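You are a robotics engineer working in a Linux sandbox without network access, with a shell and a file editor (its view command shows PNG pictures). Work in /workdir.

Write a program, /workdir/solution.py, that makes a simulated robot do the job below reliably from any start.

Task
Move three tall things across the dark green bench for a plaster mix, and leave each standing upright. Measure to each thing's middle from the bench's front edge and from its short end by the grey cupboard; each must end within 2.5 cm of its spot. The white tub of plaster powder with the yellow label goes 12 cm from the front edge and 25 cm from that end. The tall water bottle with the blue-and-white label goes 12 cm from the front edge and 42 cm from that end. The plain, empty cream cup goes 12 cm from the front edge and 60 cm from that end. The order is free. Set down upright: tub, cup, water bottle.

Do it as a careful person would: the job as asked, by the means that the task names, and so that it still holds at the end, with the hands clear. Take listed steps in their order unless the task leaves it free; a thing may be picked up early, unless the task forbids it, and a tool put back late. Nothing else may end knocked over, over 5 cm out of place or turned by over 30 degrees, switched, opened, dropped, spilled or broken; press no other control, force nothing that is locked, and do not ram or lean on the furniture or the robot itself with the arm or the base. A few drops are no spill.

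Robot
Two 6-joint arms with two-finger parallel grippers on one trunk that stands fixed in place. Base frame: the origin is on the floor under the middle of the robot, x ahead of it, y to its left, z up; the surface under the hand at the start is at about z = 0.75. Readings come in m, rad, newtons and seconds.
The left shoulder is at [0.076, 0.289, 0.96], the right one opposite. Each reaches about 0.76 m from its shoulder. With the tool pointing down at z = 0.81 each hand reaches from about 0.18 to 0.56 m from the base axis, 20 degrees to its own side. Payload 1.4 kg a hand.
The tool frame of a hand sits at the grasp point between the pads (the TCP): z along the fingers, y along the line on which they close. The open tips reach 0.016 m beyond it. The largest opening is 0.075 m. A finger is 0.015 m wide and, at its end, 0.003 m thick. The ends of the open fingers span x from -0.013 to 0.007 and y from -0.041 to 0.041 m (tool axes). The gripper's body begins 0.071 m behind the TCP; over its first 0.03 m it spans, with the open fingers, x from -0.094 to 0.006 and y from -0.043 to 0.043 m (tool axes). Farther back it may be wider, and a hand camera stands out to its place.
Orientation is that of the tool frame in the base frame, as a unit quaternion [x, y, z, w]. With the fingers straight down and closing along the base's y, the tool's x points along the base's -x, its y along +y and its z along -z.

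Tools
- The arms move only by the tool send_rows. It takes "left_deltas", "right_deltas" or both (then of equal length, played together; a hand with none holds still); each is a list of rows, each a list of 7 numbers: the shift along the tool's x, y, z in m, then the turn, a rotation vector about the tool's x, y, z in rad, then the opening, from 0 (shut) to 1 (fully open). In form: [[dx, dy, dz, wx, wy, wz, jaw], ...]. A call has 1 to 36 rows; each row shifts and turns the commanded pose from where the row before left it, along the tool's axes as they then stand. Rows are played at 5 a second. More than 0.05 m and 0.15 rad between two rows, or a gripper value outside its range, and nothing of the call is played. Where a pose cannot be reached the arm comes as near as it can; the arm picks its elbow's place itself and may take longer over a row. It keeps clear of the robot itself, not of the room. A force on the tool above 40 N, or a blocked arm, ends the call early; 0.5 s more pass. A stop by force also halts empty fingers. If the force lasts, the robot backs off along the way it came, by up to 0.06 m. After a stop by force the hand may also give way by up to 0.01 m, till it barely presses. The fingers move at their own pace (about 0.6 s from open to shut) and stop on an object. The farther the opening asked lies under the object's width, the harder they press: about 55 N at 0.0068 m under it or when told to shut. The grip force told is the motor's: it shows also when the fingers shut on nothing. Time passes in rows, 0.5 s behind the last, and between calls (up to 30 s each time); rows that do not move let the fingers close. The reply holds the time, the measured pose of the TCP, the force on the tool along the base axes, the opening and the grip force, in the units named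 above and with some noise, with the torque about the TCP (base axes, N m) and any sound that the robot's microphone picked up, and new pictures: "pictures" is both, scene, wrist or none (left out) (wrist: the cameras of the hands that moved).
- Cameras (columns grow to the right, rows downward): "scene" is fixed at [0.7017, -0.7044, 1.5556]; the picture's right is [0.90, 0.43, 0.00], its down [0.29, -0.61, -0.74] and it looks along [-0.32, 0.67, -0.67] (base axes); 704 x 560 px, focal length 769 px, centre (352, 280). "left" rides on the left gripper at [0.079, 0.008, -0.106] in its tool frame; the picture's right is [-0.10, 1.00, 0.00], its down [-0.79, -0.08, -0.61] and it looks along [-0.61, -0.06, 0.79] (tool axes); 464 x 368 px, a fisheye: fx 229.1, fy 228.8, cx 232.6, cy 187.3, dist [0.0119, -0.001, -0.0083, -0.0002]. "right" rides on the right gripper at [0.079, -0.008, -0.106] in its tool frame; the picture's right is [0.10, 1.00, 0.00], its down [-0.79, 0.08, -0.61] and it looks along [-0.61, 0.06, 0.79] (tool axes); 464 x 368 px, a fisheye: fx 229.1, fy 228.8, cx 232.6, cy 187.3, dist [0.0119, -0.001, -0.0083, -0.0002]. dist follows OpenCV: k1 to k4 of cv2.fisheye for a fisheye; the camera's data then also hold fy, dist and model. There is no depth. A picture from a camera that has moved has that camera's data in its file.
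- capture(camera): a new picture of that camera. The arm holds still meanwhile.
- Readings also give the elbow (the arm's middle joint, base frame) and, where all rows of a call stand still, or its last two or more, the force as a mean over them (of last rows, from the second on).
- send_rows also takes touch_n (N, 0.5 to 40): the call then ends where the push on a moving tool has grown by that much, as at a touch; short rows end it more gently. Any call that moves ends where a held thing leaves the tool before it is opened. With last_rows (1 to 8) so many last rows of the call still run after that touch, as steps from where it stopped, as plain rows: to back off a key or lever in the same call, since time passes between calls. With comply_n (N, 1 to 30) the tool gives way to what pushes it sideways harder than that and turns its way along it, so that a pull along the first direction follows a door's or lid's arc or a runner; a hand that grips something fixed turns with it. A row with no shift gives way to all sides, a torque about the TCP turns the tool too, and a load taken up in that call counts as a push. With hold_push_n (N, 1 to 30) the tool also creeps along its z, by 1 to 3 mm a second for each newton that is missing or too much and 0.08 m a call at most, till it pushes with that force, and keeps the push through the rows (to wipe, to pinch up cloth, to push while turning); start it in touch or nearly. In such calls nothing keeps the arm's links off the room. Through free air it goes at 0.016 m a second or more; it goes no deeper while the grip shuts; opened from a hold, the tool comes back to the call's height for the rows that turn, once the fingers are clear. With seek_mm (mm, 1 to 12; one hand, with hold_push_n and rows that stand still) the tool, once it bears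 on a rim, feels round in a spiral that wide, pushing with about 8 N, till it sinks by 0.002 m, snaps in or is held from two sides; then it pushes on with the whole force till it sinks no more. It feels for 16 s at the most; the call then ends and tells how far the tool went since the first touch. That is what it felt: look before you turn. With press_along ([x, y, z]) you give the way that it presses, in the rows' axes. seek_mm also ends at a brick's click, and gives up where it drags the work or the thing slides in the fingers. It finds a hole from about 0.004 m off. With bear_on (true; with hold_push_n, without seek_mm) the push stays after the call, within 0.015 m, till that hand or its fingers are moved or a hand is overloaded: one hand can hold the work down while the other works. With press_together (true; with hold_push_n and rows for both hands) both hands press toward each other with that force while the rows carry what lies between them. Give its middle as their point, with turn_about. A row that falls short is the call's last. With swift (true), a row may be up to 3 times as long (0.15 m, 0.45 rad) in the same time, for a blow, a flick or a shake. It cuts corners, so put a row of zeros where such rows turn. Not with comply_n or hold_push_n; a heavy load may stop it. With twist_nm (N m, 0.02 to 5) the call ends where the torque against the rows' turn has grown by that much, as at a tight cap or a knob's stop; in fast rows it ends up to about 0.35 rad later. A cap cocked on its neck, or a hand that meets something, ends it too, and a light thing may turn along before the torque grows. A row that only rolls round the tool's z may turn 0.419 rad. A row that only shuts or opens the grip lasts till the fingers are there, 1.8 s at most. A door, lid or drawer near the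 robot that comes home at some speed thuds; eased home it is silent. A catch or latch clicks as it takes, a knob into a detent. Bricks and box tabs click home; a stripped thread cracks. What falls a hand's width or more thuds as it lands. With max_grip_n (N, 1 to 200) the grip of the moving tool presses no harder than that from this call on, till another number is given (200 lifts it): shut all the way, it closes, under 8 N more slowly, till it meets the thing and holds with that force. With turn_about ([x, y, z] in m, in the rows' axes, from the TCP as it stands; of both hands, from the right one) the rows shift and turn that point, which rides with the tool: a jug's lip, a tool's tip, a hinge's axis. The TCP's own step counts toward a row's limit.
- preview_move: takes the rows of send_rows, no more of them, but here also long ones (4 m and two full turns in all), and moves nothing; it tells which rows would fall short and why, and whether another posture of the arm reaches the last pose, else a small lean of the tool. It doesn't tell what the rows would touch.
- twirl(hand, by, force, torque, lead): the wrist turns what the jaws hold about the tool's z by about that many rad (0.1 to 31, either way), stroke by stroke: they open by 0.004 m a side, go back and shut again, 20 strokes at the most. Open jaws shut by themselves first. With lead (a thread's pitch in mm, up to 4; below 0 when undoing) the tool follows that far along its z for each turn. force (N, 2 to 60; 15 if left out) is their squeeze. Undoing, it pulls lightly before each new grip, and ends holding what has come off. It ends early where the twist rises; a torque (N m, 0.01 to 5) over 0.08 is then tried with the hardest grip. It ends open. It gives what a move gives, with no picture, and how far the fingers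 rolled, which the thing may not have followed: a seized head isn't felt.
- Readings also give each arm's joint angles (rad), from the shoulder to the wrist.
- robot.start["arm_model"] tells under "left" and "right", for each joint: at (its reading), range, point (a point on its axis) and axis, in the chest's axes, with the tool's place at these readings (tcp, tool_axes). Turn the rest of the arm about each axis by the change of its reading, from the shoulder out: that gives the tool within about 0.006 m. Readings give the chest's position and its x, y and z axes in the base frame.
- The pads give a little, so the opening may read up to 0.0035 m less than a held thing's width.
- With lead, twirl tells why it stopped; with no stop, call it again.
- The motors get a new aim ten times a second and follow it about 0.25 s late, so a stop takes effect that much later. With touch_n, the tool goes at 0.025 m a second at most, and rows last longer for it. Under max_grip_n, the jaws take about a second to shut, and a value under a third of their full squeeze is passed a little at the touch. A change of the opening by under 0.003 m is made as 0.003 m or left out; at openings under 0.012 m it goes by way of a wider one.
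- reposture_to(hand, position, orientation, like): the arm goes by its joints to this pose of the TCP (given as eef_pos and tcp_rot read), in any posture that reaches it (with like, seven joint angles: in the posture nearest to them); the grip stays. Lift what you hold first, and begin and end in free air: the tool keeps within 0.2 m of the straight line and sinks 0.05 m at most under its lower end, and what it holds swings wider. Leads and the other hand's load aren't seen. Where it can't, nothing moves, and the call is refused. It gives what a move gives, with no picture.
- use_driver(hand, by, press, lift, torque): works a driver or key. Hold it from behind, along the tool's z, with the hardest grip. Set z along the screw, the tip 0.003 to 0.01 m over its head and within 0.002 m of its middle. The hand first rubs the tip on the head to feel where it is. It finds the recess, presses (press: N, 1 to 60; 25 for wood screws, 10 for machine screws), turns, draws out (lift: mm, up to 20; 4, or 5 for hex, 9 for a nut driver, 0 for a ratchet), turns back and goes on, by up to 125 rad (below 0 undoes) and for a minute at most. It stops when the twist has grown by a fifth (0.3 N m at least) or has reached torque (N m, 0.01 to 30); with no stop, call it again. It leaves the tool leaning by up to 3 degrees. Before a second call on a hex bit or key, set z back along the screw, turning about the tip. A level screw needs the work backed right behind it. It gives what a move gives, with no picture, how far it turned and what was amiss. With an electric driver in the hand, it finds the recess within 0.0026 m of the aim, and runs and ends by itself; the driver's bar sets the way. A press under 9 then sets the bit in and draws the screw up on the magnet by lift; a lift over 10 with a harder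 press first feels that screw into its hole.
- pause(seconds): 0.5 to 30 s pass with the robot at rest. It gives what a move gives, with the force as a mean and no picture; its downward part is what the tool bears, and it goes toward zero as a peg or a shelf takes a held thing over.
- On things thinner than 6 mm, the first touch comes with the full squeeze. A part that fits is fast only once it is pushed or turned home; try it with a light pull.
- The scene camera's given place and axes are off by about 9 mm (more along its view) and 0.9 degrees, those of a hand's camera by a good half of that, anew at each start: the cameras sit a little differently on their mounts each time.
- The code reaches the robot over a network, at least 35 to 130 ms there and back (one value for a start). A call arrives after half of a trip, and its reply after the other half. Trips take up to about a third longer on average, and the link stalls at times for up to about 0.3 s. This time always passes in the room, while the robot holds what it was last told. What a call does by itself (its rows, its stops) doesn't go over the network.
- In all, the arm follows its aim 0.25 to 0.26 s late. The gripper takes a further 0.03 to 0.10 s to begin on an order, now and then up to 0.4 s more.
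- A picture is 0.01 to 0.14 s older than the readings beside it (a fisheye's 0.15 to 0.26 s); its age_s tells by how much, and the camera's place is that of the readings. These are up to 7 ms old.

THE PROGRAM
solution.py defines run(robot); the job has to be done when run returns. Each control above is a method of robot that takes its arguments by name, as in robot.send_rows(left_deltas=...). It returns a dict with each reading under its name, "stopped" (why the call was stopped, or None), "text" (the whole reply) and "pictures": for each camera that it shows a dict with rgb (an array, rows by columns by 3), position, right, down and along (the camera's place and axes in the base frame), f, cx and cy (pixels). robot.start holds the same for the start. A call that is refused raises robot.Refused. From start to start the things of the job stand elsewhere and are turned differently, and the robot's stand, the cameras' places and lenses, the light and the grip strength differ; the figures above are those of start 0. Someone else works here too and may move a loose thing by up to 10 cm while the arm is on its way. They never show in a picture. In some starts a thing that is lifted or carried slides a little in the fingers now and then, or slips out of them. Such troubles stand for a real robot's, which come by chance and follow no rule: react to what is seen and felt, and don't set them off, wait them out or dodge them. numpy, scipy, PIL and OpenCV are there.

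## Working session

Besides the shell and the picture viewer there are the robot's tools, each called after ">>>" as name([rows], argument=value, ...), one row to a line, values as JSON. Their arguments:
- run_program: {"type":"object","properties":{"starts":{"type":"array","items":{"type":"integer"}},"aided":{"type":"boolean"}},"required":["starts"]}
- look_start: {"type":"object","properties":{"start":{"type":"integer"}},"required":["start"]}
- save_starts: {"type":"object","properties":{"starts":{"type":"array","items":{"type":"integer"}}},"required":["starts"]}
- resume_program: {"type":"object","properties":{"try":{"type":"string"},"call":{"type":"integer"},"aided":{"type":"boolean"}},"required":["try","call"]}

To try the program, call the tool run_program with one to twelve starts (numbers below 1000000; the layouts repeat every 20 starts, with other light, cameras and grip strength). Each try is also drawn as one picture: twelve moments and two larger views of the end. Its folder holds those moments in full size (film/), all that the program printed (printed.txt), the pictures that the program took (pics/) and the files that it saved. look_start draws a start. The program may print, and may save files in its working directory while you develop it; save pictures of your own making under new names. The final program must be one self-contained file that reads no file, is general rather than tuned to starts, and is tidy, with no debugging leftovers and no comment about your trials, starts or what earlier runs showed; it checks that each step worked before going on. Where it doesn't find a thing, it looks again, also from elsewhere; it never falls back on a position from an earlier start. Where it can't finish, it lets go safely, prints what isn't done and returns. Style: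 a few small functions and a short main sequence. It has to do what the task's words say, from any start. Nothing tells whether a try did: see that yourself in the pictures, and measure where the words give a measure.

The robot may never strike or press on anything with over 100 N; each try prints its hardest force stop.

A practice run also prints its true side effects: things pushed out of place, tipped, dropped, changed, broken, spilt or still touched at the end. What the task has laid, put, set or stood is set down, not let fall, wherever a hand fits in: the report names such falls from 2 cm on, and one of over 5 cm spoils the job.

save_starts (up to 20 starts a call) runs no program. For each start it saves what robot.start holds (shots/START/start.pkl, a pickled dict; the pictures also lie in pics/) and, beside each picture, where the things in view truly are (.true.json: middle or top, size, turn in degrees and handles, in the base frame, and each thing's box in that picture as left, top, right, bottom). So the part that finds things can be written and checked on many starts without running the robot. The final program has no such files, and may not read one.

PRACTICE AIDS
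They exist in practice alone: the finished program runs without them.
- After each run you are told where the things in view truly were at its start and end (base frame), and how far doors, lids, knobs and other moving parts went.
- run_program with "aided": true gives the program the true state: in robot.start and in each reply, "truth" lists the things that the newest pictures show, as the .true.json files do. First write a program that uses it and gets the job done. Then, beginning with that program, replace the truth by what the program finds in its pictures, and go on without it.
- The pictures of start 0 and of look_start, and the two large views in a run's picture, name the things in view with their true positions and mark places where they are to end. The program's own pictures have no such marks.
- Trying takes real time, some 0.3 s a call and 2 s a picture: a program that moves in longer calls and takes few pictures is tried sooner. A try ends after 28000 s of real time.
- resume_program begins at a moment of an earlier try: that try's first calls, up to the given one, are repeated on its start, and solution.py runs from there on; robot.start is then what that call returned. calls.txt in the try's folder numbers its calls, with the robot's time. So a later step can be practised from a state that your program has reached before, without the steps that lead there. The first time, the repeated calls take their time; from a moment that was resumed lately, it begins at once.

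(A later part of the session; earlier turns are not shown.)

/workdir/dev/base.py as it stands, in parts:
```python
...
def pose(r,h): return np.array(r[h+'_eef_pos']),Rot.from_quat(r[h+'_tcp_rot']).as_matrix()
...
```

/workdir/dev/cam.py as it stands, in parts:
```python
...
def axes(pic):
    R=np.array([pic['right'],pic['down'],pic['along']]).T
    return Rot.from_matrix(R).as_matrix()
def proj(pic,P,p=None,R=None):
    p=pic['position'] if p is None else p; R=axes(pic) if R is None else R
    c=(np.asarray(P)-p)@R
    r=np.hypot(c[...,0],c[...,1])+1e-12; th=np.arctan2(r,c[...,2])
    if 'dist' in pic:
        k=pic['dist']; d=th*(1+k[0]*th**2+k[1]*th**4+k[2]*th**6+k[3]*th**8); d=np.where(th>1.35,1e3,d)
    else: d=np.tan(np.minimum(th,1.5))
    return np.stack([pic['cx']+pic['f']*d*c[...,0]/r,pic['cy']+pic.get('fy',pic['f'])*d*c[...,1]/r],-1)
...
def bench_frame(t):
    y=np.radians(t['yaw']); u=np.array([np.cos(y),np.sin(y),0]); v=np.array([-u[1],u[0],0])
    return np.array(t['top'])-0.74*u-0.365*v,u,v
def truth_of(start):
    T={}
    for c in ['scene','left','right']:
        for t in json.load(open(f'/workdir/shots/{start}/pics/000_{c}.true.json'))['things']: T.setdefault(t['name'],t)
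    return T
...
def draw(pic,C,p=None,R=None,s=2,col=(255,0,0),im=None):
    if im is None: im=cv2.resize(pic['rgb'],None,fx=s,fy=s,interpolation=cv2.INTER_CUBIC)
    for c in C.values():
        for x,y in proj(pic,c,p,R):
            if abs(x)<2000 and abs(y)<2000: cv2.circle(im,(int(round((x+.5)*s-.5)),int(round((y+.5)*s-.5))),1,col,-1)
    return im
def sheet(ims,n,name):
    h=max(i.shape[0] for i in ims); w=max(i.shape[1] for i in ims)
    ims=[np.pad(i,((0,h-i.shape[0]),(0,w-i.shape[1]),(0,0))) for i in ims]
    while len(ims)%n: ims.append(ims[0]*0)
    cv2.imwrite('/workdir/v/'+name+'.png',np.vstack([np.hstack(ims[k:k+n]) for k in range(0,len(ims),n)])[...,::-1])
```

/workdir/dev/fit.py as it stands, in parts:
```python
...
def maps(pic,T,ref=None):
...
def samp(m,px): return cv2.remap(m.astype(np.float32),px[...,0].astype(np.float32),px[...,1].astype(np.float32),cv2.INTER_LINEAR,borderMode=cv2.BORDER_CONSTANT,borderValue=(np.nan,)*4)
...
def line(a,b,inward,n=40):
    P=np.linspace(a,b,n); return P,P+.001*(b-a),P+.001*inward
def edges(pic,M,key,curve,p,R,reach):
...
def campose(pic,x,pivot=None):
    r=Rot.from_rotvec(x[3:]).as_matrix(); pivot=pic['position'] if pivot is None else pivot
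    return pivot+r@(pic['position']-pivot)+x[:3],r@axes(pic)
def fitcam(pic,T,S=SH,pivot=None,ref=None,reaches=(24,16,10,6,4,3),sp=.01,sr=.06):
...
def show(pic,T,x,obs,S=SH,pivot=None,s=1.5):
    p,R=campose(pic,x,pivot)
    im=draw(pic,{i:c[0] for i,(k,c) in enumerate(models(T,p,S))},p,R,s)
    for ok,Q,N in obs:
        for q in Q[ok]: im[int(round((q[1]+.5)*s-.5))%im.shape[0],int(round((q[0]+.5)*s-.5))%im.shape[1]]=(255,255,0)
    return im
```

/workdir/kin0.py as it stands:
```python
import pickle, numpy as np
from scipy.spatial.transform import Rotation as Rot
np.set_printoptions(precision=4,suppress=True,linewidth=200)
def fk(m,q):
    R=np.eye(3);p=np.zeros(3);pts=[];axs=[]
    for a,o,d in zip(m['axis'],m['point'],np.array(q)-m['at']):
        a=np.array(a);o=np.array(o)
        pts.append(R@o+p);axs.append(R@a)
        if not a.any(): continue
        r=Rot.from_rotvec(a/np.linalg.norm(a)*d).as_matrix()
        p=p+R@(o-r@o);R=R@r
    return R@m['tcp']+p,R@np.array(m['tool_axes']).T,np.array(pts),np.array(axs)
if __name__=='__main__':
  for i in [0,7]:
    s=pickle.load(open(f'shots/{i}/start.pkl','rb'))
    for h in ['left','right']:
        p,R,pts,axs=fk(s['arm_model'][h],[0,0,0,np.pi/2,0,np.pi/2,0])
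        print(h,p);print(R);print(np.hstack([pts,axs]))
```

View /workdir/v/a.png

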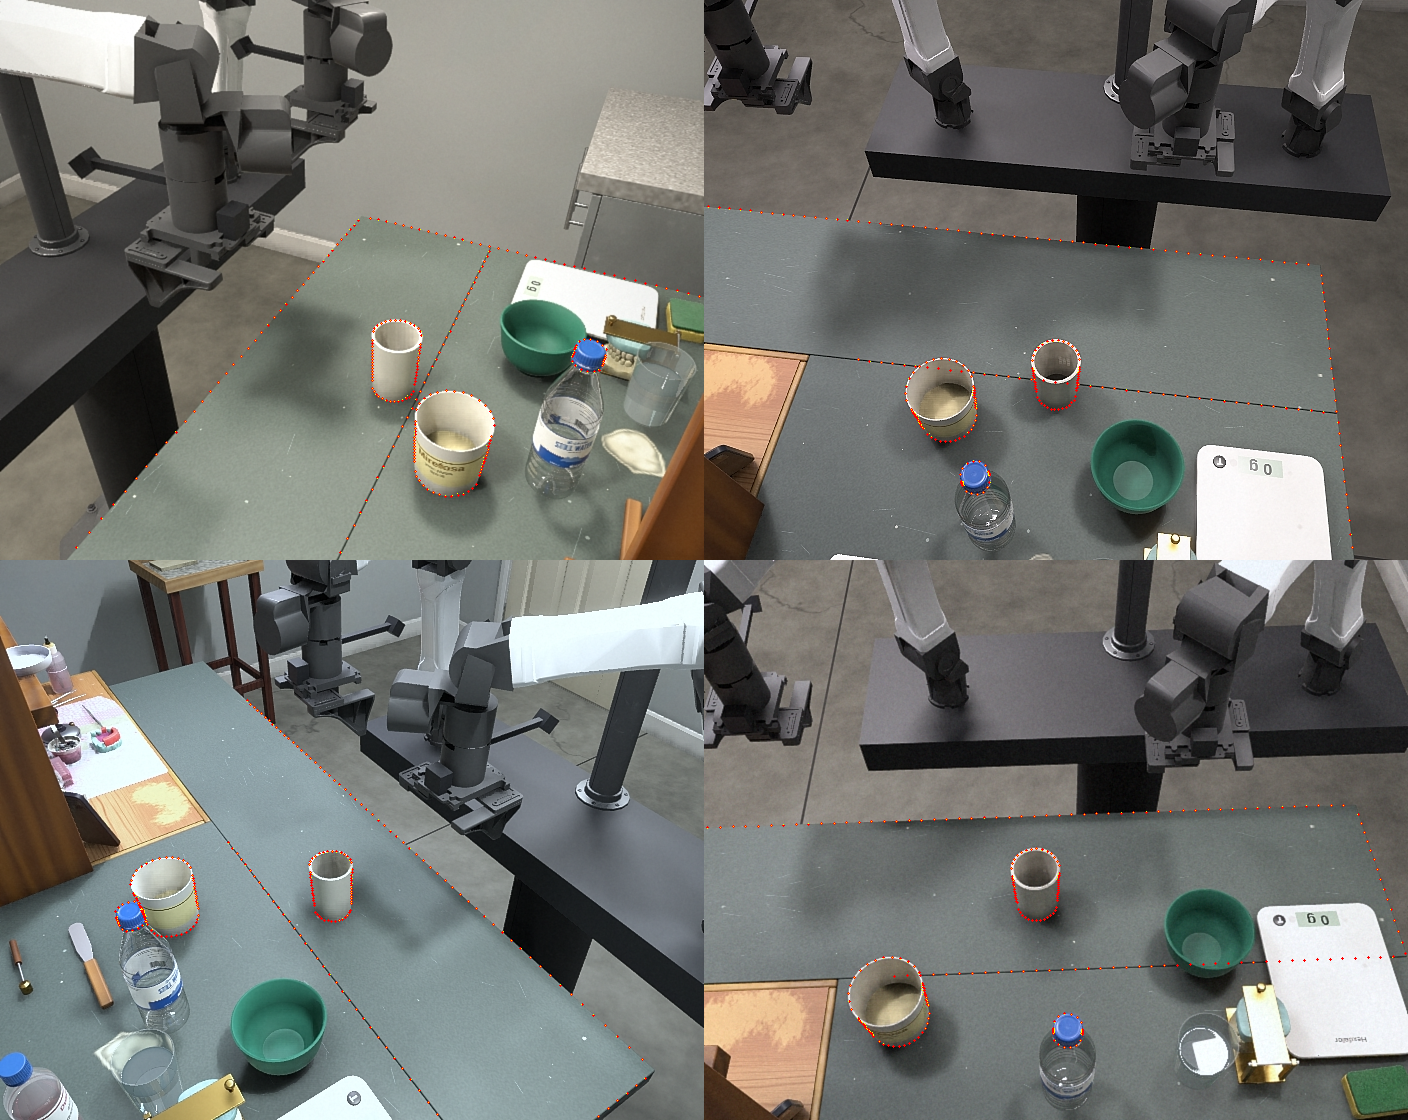

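```bash
cd /workdir; sed -i "s/^SH=.*/SH=dict(tub0=.040,tub1=.0458,tubh=.09,cup0=.0297,cup1=.033,cuph=.095,capr=.0151,cap0=.1965,cap1=.215,seam=.27,front=0.0005,end=0.0005,back=.729)/" dev/fit.py; cat > t3.py <<'E'
import sys; sys.path.insert(0,'dev')
from fit import *
from base import pose
np.set_printoptions(precision=1)
L=pickle.load(open('runs/002_start1/log.pkl','rb')); T=truth_of(1); ims=[]
for h in ['left','right']:
  ref=maps(L[0]['pictures'][h],T)['ref']
  for i,r in enumerate(L):
    if h not in r['pictures']: continue
    pic=r['pictures'][h]; p,R=pose(r,h)
    x,obs,res,M=fitcam(pic,T,pivot=p,ref=ref)
    print(h,i,'base',x[:3]*1000,np.degrees(x[3:]),'tool',x[:3]@R*1000,np.degrees(x[3:]@R),np.median(abs(res)).round(2),sum(int(o[0].sum()) for o in obs),np.round(r[h+'_joint angles'],1)[[0,1,3,4,5,6]])
    if i in (0,4,12,17): ims.append(show(pic,T,x,obs,pivot=p,s=1))
sheet(ims,3,'a')
for i in range(20):
    r=pickle.load(open(f'shots/{i}/start.pkl','rb')); T=truth_of(i); h='left'
    pic=r['pictures'][h]; p,R=pose(r,h)
    x,obs,res,M=fitcam(pic,T,pivot=p)
    print(h,i,'tool',x[:3]@R*1000,np.degrees(x[3:]@R),np.median(abs(res)).round(2),sum(int(o[0].sum()) for o in obs))
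E
time python3 t3.py
```

```text
left 0 base [-0.4 -6.   5.7] [ 0.1 -3.1 -2.5] tool [ 0.4 -6.  -5.7] [-0.1 -3.1  2.5] 0.27 160 [0.6 0.4 1.4 1.3 1.6 0.6]
left 2 base [-3.2 -2.3  5.2] [ 0.8 -3.5 -2.6] tool [ 3.2 -2.3 -5.2] [-0.8 -3.4  2.6] 0.32 191 [0.3 0.3 1.3 1.5 1.6 0.3]
left 3 base [-1.  -1.3  5.9] [ 1.3 -2.9 -2.9] tool [ 0.9 -1.3 -5.9] [-1.3 -2.9  2.9] 0.27 181 [0.1 0.5 1.2 1.4 1.6 0.1]
left 4 base [-3.3 -3.1  9.5] [ 1.4 -3.3 -2. ] tool [-0.9 -4.  -9.7] [-1.3 -2.8  2.7] 0.21 156 [0.4 0.4 1.4 1.  1.6 0.1]
left 5 base [-6.3 -2.9 10.7] [ 1.5 -3.6 -0.9] tool [ -3.4  -5.4 -11.1] [-1.6 -2.7  2.5] 0.24 143 [0.5 0.2 1.8 0.5 1.6 0. ]
left 6 base [-2.8 -3.   9.1] [ 0.6 -3.6 -1.9] tool [-2.  -3.9 -9. ] [-1.3 -3.   2.5] 0.25 158 [0.6 0.2 1.8 0.8 1.6 0.1]
left 7 base [-1.3 -5.3 10.9] [ 2.1 -3.6 -2.3] tool [-5.1 -5.6 -9.6] [-1.2 -3.2  3.3] 0.42 86 [0.3 0.1 2.4 0.1 1.6 0.1]
left 8 base [-8.4 -4.3 12.3] [ 2.4 -3.1 -0.4] tool [ -4.7  -5.8 -13.6] [-1.5 -2.6  2.6] 0.16 64 [0.2 0.2 1.6 0.4 1.6 0. ]
left 9 base [-2.1 -1.9  5.1] [ 1.3 -3.4 -2.8] tool [ 2.1 -1.9 -5.1] [-1.3 -3.4  2.8] 0.36 199 [0.2 0.  1.6 1.5 1.6 0.2]
right 0 base [ 3.6 -7.1 -2.3] [ 2.  -2.2 -3.1] tool [-3.7 -7.   2.3] [-2.  -2.2  3.1] 0.26 210 [-0.7  0.1  1.6  1.5  1.6 -0.7]
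right 1 base [ 0.8 -7.7 -0.6] [ 2.2 -0.8 -3.2] tool [-0.7 -7.7  0.6] [-2.2 -0.8  3.2] 0.25 187 [-0.2  0.1  1.6  1.5  1.6 -0.2]
right 10 base [-1.9 -9.5  1.6] [ 1.8 -0.7 -3.2] tool [ 3.6 -9.  -1.7] [-1.6 -1.   3.2] 0.31 179 [ 0.2  0.3  1.3  1.5  1.6 -0. ]
right 11 base [  0.  -11.8  -0.8] [ 2.4  1.  -1.7] tool [  3.2 -11.3  -0.9] [-1.4  0.3  2.8] 0.23 167 [0.3 0.1 1.9 0.6 1.6 0.1]
right 12 base [  3.2 -12.5  -2.2] [ 1.5  1.8 -1.7] tool [  6.  -11.6  -0.9] [-1.1  0.4  2.7] 0.18 175 [0.7 0.2 1.9 0.6 1.6 0. ]
right 13 base [  5.3 -13.2  -3.8] [ 1.2  2.1 -1.2] tool [  7.  -13.   -0.2] [-1.2  0.6  2.4] 0.29 110 [0.8 0.4 1.5 0.6 1.6 0. ]
right 14 base [  6.9 -14.3  -5. ] [ 0.8  2.3 -1.1] tool [  8.5 -14.3   0.2] [-1.2  0.8  2.2] 0.26 68 [1.  0.6 1.6 0.3 1.6 0.1]
right 15 base [ 2.2 -9.7 -3.9] [ 1.   2.1 -1.2] tool [ 6.7 -8.4  0.2] [-1.1  0.7  2.2] 0.19 166 [0.9 0.2 1.6 0.8 1.6 0. ]
right 16 base [ -1.8 -12.6  -1. ] [2.3 1.2 0.6] tool [  3.9 -11.1  -4.8] [-1.8  0.3  2. ] 0.15 64 [ 0.3  0.1  2.   0.   1.6 -0. ]
right 17 base [  1.1 -12.6  -1.1] [2.8 1.1 2. ] tool [  2.2 -12.2  -2.8] [-2.8  0.1  2.2] 0.25 56 [ 0.3  0.1  2.3 -0.5  1.6 -0. ]
right 18 base [-1.8 -6.7  1.2] [ 2.7 -0.5 -2.2] tool [ 0.7 -6.8 -1.6] [-1.8 -0.4  3. ] 0.3 130 [-0.1 -0.   2.   0.8  1.5 -0.1]
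right 19 base [-1.3 -6.9  0.7] [ 2.8 -0.5 -2.1] tool [ 0.5 -7.  -1. ] [-1.9 -0.3  2.9] 0.3 131 [-0.1 -0.   2.   0.8  1.5 -0.1]
right 20 base [-1.6 -6.3  0.4] [ 2.7 -0.6 -2.2] tool [ 0.9 -6.4 -0.8] [-1.8 -0.4  3. ] 0.32 134 [-0.1 -0.   2.   0.8  1.5 -0.1]
left 0 tool [ 1.3  9.4 -3.5] [-1.9  2.7  3.2] 0.34 155
left 1 tool [ 0.4 -6.  -5.7] [-0.1 -3.1  2.5] 0.27 160
left 2 tool [-5.2  8.8  5.5] [-2.1  0.7  0.6] 0.24 121
left 3 tool [-4.8  6.9 -1.5] [-2.1  0.5  4.2] 0.23 141
left 4 tool [-5.4  6.1  0.7] [-2.5  1.5  3.3] 0.2 162
left 5 tool [  1.9 -12.8   0.5] [ 1.9 -1.9  2.2] 0.27 162
left 6 tool [-1.4  7.4 -1.7] [ 0.3  2.6 -0.8] 0.46 119
left 7 tool [ 7.7 -0.9 -0.5] [-1.  -1.5 -0.4] 0.25 146
left 8 tool [ 1.  -8.5  9. ] [ 0.8 -2.8 -3.6] 0.19 167
left 9 tool [-0.8  4.5  0.3] [-1.4 -0.6 -1.8] 0.17 144
left 10 tool [8.7 4.4 7.1] [ 1.5 -0.4  0.3] 0.4 119
left 11 tool [ 8.2 -1.6  1.8] [-0.9 -3.   2. ] 0.24 98
left 12 tool [-10.2   3.5  10.2] [-1.4 -0.1 -0.3] 0.28 204
left 13 tool [ 1.8 -1.   1.4] [ 1.5 -0.3 -2. ] 0.27 109
left 14 tool [-8.3  7.2  7. ] [-3.8 -1.6  1.6] 0.37 143
left 15 tool [-1.4 -7.6  9.7] [-2.  -5.7 -0.3] 0.33 130
left 16 tool [ 8.2 -1.1 -1.1] [ 0.7 -2.3 -0.7] 0.17 163
left 17 tool [-6.8 -1.7 10.9] [-0.1 -4.3  0.5] 0.36 183
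left 18 tool [-8.3  3.   3.4] [-2.8  1.8  1.9] 0.24 128
left 19 tool [ 0.3  5.8 -0.2] [-1.3  0.3 -0.1] 0.21 143
real	0m6.125s
user	0m6.155s
sys	0m0.116s
```

View /workdir/v/a.png

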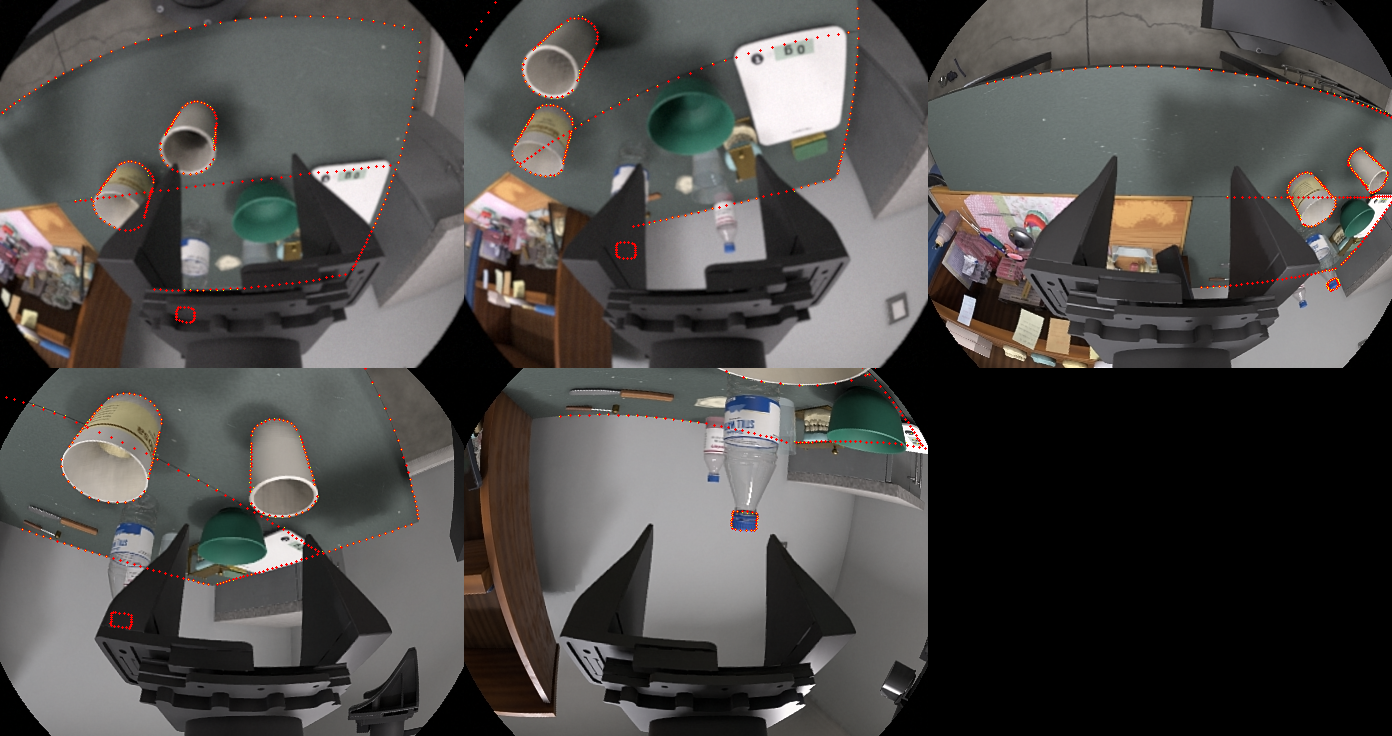

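```bash
cd /workdir; cat > t4.py <<'E'
import sys; sys.path.insert(0,'dev')
from fit import *
from base import pose
np.set_printoptions(precision=4)
L=pickle.load(open('runs/002_start1/log.pkl','rb'))
def toolcam(r,h):
    p,R=pose(r,h); pic=dict(r['pictures'][h]); pic['position']=(pic['position']-p)@R
    for k in ['right','down','along']: pic[k]=pic[k]@R
    return pic
def ray(pic,px):
    n=cv2.fisheye.undistortPoints(np.array(px,float).reshape(-1,1,2),np.array([[pic['f'],0,pic['cx']],[0,pic['fy'],pic['cy']],[0,0,1]]),pic['dist']).reshape(-1,2)
    return np.c_[n,np.ones(len(n))]@axes(pic).T
pic=toolcam(L[16],'right'); print(pic['position'])
g=pic['rgb'].mean(2); m=g<75
# polylines: rows of the silhouette of the right-hand finger in the picture
def edge(row,x0,step):
    x=x0
    while m[row,x+step]: x+=step
    return x+.5*step
outer=[];inner=[]
for row in range(171,236,8):
    xs=np.where(m[row,295:385])[0]+295; x0=xs[2]; outer.append((edge(row,x0,1),row)); inner.append((edge(row,x0,-1),row))
r=ray(pic,outer); O=pic['position']+r*((.006-pic['position'][0])/r[:,:1])
r=ray(pic,inner); I=pic['position']+r*((.0375-pic['position'][1])/r[:,1:2])
print(O);print(I)
O=O[[0,3,6,8]];I=I[[0,3,6,8]]
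data=[]
for i in range(20):
    r=pickle.load(open(f'shots/{i}/start.pkl','rb'))
    for h in ['left','right']:
        M=maps(r['pictures'][h],truth_of(i)); l=np.log(M['rgb'][...,1]+4); M['dk']=-l*1.5
        data.append((toolcam(r,h),M))
def curves(O,I):
    out=[]
    for s in (1,-1):
        for C,inw in ((O,-1),(I,1)):
            for a,b in zip(C[:-1],C[1:]): out.append(line(a*[1,s,1],b*[1,s,1],np.array([0,inw*s,0]),6))
    return [np.vstack(c) for c in zip(*out)]
def fitm(pic,M,cv):
    x=np.zeros(6)
    for reach in (20,12,8,4,3):
        ok,Q,N=edges(pic,M,'dk',cv,*campose(pic,x),reach)
        def res(x): return ((proj(pic,cv[0],*campose(pic,x))-Q)*N).sum(1)[ok]
        def f(x): r=res(x); return np.r_[np.sign(r)*np.sqrt(np.log1p((r/(reach/5))**2)),x[:3]/.004,x[3:]/.006]
        x=least_squares(f,x,x_scale=.01).x
    return x,ok,Q,N,res(x)
for it in range(3):
    F=[fitm(pic,M,curves(O,I)) for pic,M in data]
    def un(z): return np.c_[O[:,0],z[:8].reshape(4,2)],np.c_[z[8:12],I[:,1],z[12:16]]
    def res(z):
        cv=curves(*un(z)); out=[(z[:16]-np.r_[O[:,1:].ravel(),I[:,0],I[:,2]])/.003]
        for j,((pic,M),(x,ok,Q,N,_)) in enumerate(zip(data,F)):
            x=z[16+6*j:][:6]; r=((proj(pic,cv[0],*campose(pic,x))-Q)*N).sum(1)[ok]; out.append(np.r_[np.sign(r)*np.sqrt(np.log1p((r/.6)**2))*.5,x[:3]/.003,x[3:]/.005])
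        return np.concatenate(out)
    z=least_squares(res,np.r_[O[:,1:].ravel(),I[:,0],I[:,2],np.concatenate([f[0] for f in F])],x_scale=.01,max_nfev=8).x
    O,I=un(z)
print(O);print(I)
X=np.array([f[0] for f in F]); print(X.mean(0),X.std(0)); print([int(f[1].sum()) for f in F],[round(float(np.median(abs(f[4]))),2) for f in F])
sheet([draw(data[j][0],{0:curves(O,I)[0]},*campose(data[j][0],F[j][0]),s=1)[120:] for j in [0,5,16,25,28,33]],3,'a')
E
time python3 t4.py
```

```text
[ 0.0792 -0.0075 -0.1051]
[[ 0.006   0.0522  0.0136]
 [ 0.006   0.0537  0.0049]
 [ 0.006   0.0552 -0.003 ]
 [ 0.006   0.0573 -0.0102]
 [ 0.006   0.0601 -0.017 ]
 [ 0.006   0.0628 -0.0233]
 [ 0.006   0.0655 -0.0294]
 [ 0.006   0.0682 -0.0352]
 [ 0.006   0.0708 -0.0408]]
[[ 0.017   0.0375 -0.0053]
 [ 0.0122  0.0375 -0.0061]
 [ 0.0093  0.0375 -0.0094]
 [ 0.0064  0.0375 -0.0128]
 [ 0.0036  0.0375 -0.0162]
 [-0.0001  0.0375 -0.0186]
 [-0.0027  0.0375 -0.022 ]
 [-0.0052  0.0375 -0.0255]
 [-0.0077  0.0375 -0.0291]]
[[ 0.006   0.0405  0.0114]
 [ 0.006   0.0449 -0.0122]
 [ 0.006   0.0522 -0.0299]
 [ 0.006   0.0576 -0.0428]]
[[ 0.0012  0.0375  0.0176]
 [-0.0107  0.0375  0.0107]
 [-0.0218  0.0375 -0.0041]
 [-0.0309  0.0375 -0.0184]]
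[-0.0005  0.0002 -0.0002 -0.001  -0.0004  0.0002] [0.0042 0.003  0.0053 0.0034 0.0031 0.0022]
[63, 68, 69, 72, 72, 70, 72, 67, 69, 64, 69, 66, 70, 64, 72, 66, 66, 60, 72, 68, 69, 65, 63, 67, 72, 70, 72, 67, 68, 69, 72, 63, 63, 65, 70, 69, 63, 63, 70, 68] [0.1, 0.13, 0.15, 0.14, 0.13, 0.1, 0.17, 0.13, 0.12, 0.14, 0.13, 0.11, 0.13, 0.12, 0.1, 0.1, 0.1, 0.15, 0.12, 0.1, 0.12, 0.12, 0.13, 0.12, 0.09, 0.14, 0.08, 0.1, 0.13, 0.12, 0.14, 0.11, 0.19, 0.16, 0.17, 0.17, 0.15, 0.14, 0.14, 0.09]
real	1m0.567s
user	1m5.035s
sys	0m0.849s
```

View /workdir/v/a.png

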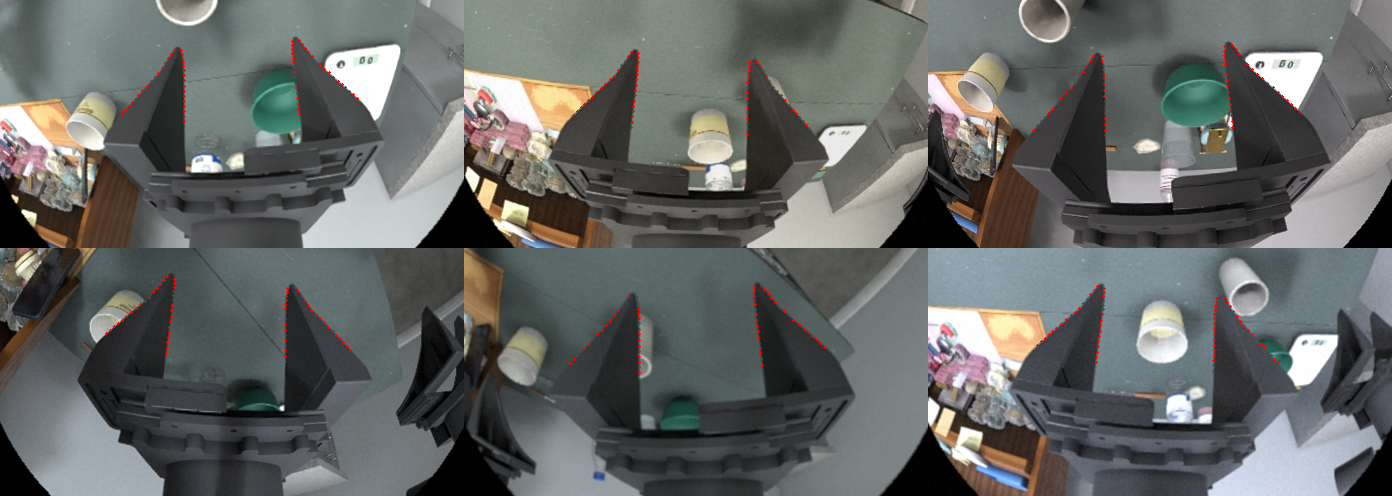

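```bash
cd /workdir; cat >> dev/fit.py <<'E'
FO=np.array([[.006,.0405,.0114],[.006,.0449,-.0122],[.006,.0522,-.0299],[.006,.0576,-.0428]])
FI=np.array([[.0012,.0375,.0176],[-.0107,.0375,.0107],[-.0218,.0375,-.0041],[-.0309,.0375,-.0184]])
def fcurves():
    out=[]
    for s in (1,-1):
        for C,inw in ((FO,-1),(FI,1)):
            for a,b in zip(C[:-1],C[1:]): out.append(line(a*[1,s,1],b*[1,s,1],np.array([0,inw*s,0]),6))
    return [np.vstack(c) for c in zip(*out)]
def mount(r,h,T):
    p,R=np.array(r[h+'_eef_pos']),Rot.from_quat(r[h+'_tcp_rot']).as_matrix(); pic=dict(r['pictures'][h]); M=maps(pic,T); M['dk']=-np.log(M['rgb'][...,1]+4)*1.5
    pic['position']=(pic['position']-p)@R
    for k in ['right','down','along']: pic[k]=pic[k]@R
    x=np.zeros(6); cv=fcurves()
    for reach in (20,12,8,4,3):
        ok,Q,N=edges(pic,M,'dk',cv,*campose(pic,x),reach)
        def res(x): return ((proj(pic,cv[0],*campose(pic,x))-Q)*N).sum(1)[ok]
        def f(x): r=res(x); return np.r_[np.sign(r)*np.sqrt(np.log1p((r/(reach/5))**2)),x[:3]/.004,x[3:]/.006]
        x=least_squares(f,x,x_scale=.01).x
    return x
def remount(r,h,x):
    R=Rot.from_quat(r[h+'_tcp_rot']).as_matrix(); pic=dict(r['pictures'][h])
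    p,A=campose(pic,np.r_[R@x[:3],R@x[3:]]); pic['position']=p; pic['right'],pic['down'],pic['along']=A.T; return pic
E
cat > t3.py <<'E'
import sys; sys.path.insert(0,'dev')
from fit import *
from base import pose
from kin0 import fk
np.set_printoptions(precision=1)
L=pickle.load(open('runs/002_start1/log.pkl','rb')); T=truth_of(1); ims=[]
for h in ['left','right']:
  ref=maps(L[0]['pictures'][h],T)['ref']; m=mount(L[0],h,T); print('mount',m[:3]*1000,np.degrees(m[3:])); D=[]
  for i,r in enumerate(L):
    if h not in r['pictures']: continue
    pic=remount(r,h,m); p,R=pose(r,h)
    x,obs,res,M=fitcam(pic,T,pivot=p,ref=ref)
    _,_,pts,ax=fk(L[0]['arm_model'][h],r[h+'_joint angles']); k=[0,1,3,4,5,6]
    J=np.vstack([np.cross(ax[k],p-pts[k]-[0,0,.96]).T,ax[k].T]); D.append((i,x,J,sum(int(o[0].sum()) for o in obs)))
  W=np.array([1,1,1,.25,.25,.25])
  G=[d for d in D if d[3]>100]
  dq=np.linalg.lstsq(np.vstack([d[2]*W[:,None] for d in G]),np.concatenate([d[1]*W for d in G]),rcond=None)[0]; print('dq',np.degrees(dq))
  for i,x,J,n in D: e=x-J@dq; print(h,i,x[:3]*1000,np.degrees(x[3:]),' resid',e[:3]*1000,np.degrees(e[3:]),n)
for i in range(20):
    r=pickle.load(open(f'shots/{i}/start.pkl','rb')); T=truth_of(i); h='left'
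    pic=remount(r,h,mount(r,h,T)); p,R=pose(r,h)
    x,obs,res,M=fitcam(pic,T,pivot=p)
    _,_,pts,ax=fk(r['arm_model'][h],r[h+'_joint angles']); J=np.vstack([np.cross(ax[k],p-pts[k]-[0,0,.96]).T,ax[k].T])
    print(h,i,x[:3]*1000,np.degrees(x[3:]),np.degrees(np.linalg.solve(J,x)))
# top views in the bench frame, 1 px = 2 mm
ims=[]
for i in [10,13,14]:
    pic=pickle.load(open(f'shots/{i}/start.pkl','rb'))['pictures']['scene']; T=truth_of(i)
    x,*_=fitcam(pic,T,reaches=(16,10,6,4,3),sp=.006,sr=.01); p,R=campose(pic,x); o,u,v=bench_frame(T['workbench'])
    U,V=np.meshgrid(np.arange(.4,1.1,.002),np.arange(.75,-.02,-.002))
    im=np.nan_to_num(samp(pic['rgb'],proj(pic,o+U[...,None]*u+V[...,None]*v,p,R))).astype(np.uint8)
    im[:,::50]=255; im[25::50]=255; ims.append(im)
sheet(ims,3,'a')
E
time python3 t3.py
```

```text
mount [-1.1 -1.  -5. ] [0.2 0.1 0. ]
dq [ 1.5 -2.7  2.9 -2.9  2.1 -1.3]
left 0 [-1.  -4.6  0.8] [ 0.3 -3.2 -2.5]  resid [ 1.1 -4.  -0.5] [0.1 0.3 0.2] 160
left 2 [-3.7 -0.8  0.3] [ 1.  -3.6 -2.6]  resid [-2.6 -0.5  0.1] [-0.3 -0.3  0.1] 191
left 3 [-1.5  0.2  1. ] [ 1.5 -3.  -2.9]  resid [-1.5  2.2 -1.8] [-0.4  0.  -0.2] 181
left 4 [-1.9 -2.   4.7] [ 1.5 -3.4 -2. ]  resid [-0.5  1.1 -1.1] [ 0.2  0.  -0. ] 156
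left 5 [-3.2 -2.7  6.6] [ 1.5 -3.8 -0.7]  resid [ 0.6 -0.2 -0.5] [ 0.6 -0.2  0.3] 143
left 6 [-1.1 -2.2  4.3] [ 0.7 -3.8 -1.8]  resid [ 0.9 -0.7  0.1] [ 0.1 -0.2  0.1] 158
left 7 [ 7.  -5.1  5.9] [ 2.4 -5.5 -4.4]  resid [ 9.2 -4.4  0.6] [ 0.9 -2.2 -2.9] 85
left 8 [-4.8 -3.3  8.7] [ 2.5 -3.2 -0.3]  resid [-0.5  1.4 -1.2] [ 0.8 -0.   0.3] 64
left 9 [-2.5 -0.4  0.2] [ 1.5 -3.5 -2.8]  resid [-1.6 -1.5  2.6] [-0.2 -0.4 -0. ] 198
mount [-1.5 -9.9 -0.3] [0.  0.  0.1]
dq [-1.1 -0.6  1.  -0.4 -2.2  1.7]
right 0 [ 2.8  3.1 -2.4] [ 2.1 -2.2 -3. ]  resid [ 4.5 -1.4  0.2] [ 0.3 -0.9 -0.2] 210
right 1 [-0.2  2.5 -0.6] [ 2.2 -0.8 -3.1]  resid [ 2.3 -1.   1.2] [ 0.1 -0.5 -0.3] 187
right 10 [-4.7  0.3  1.5] [ 1.9 -0.7 -3. ]  resid [-2.  -0.9  2.3] [-0.3 -1.1 -0.3] 179
right 11 [-3.5 -2.2 -1.4] [ 2.4  1.  -1.5]  resid [-0.3 -1.6 -0. ] [-0.2  0.1 -0.1] 165
right 12 [-4.  -5.3 -2.9] [ 1.4  1.8 -1.6]  resid [-1.4 -3.2 -1.6] [-0.6 -0.1 -0.2] 174
right 13 [-2.6 -6.7 -4.6] [ 1.1  2.1 -1.1]  resid [-1.8 -3.5 -3.9] [-0.8  0.   0.1] 110
right 14 [-1.6 -8.5 -5.8] [ 0.8  2.3 -0.9]  resid [-1.4 -5.  -5.5] [-0.9  0.   0.3] 69
right 15 [-5.7 -3.2 -4.6] [ 1.  2. -1.]  resid [-4.1 -0.9 -3.2] [-0.9 -0.   0.2] 166
right 16 [14.5 13.5 -1.8] [ 2.1  2.  -0.4]  resid [17.3 15.8 -0.2] [-0.3  1.1 -0.4] 67
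right 17 [-1.2 -6.1 -2.1] [2.6 1.1 3.3]  resid [ 2.2 -3.5 -1. ] [0.4 0.3 2.9] 56
right 18 [-1.5  3.3  0.4] [ 2.8 -0.6 -2. ]  resid [1.5 1.  2.1] [ 0.2 -0.3 -0. ] 128
right 19 [-1.5  3.3  0.5] [ 2.8 -0.6 -2. ]  resid [1.6 1.1 2.2] [ 0.2 -0.3 -0. ] 131
right 20 [-1.5  3.8  0.1] [ 2.7 -0.6 -2. ]  resid [1.5 1.5 1.9] [ 0.1 -0.3 -0.1] 133
left 0 [ 0.9 11.2 -2.5] [ 2.   2.9 -3.1] [-1.2  2.4 -2.4  3.4 -0.  -4.3]
left 1 [-1.  -4.7  0.8] [ 0.3 -3.2 -2.5] [ 1.8 -1.7  1.7 -2.4  2.  -0.7]
left 2 [ 1.2  5.4 -0.2] [ 2.1  1.  -0.6] [-0.2  1.5 -1.6  2.   1.3 -0.8]
left 3 [1.1 7.4 1.3] [ 2.   0.9 -4.1] [-0.1  1.4 -1.9  2.3  1.3 -4.2]
left 4 [0.9 6.1 0.9] [ 2.3  1.4 -3.2] [-0.   2.1 -2.7  3.1  1.2 -3.2]
left 5 [ -4.1 -10.2  -0.9] [-1.9 -1.9 -2.2] [ 1.7 -1.3  1.6 -3.   0.1 -0.5]
left 6 [-4.5  8.1 -0.1] [-0.5  2.5  1. ] [-1.6 -0.3  0.8  1.3 -1.8 -0.6]
left 7 [-0.6 -1.6 -1.3] [ 0.4 -1.6  0.7] [ 0.9 -0.8  1.  -1.1  1.4  1.6]
left 8 [-4.5 -7.3 -0.4] [-1.  -2.7  3.7] [ 1.5 -2.5  3.2 -3.3  1.4  5.2]
left 9 [-1.   0.2 -3.2] [ 1.4 -0.5  1.8] [ 0.6  0.   0.6 -0.1  1.3  2.4]
left 10 [-7.8  0.2 -8.5] [-1.8 -0.6 -0.2] [ 0.5 -2.8  5.5 -4.3 -0.9  0.3]
left 11 [-5.6 -0.3 -5.5] [ 0.7 -2.9 -1.8] [ 1.7 -2.8  4.6 -3.8  2.2 -0.1]
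left 12 [ 2.5  5.6 -0.7] [1.3 0.2 0.4] [-0.6  0.6 -0.6  0.9  1.  -0.2]
left 13 [-4.1 -3.6  1.5] [-1.7 -0.1  2. ] [ 0.2 -1.6  1.9 -1.6 -1.   2.2]
left 14 [ 4.3  6.  -5.8] [ 3.8 -1.8 -1.5] [ 0.8  1.3 -0.6  0.8  3.9 -0.7]
left 15 [-6.6 -6.2 -2.9] [ 1.7 -5.6  0.5] [ 3.5 -4.3  5.1 -4.8  4.3  4.1]
left 16 [-3.1 -4.1 -0.5] [-0.7 -2.1  0.7] [ 1.  -2.2  2.9 -2.8  0.6  1.7]
left 17 [-1.4 -3.4 -3.9] [ 0.6 -4.2 -0.8] [ 2.3 -2.1  2.8 -3.4  3.3  1.5]
left 18 [ 3.9  5.9 -2. ] [ 3.1  1.5 -1.9] [-0.5  3.1 -3.6  3.7  1.  -2.4]
left 19 [1.2 2.8 1. ] [1.  0.2 0.3] [-0.2  0.6 -1.   1.1  0.7  0.1]
real	0m9.274s
user	0m8.978s
sys	0m0.226s
```

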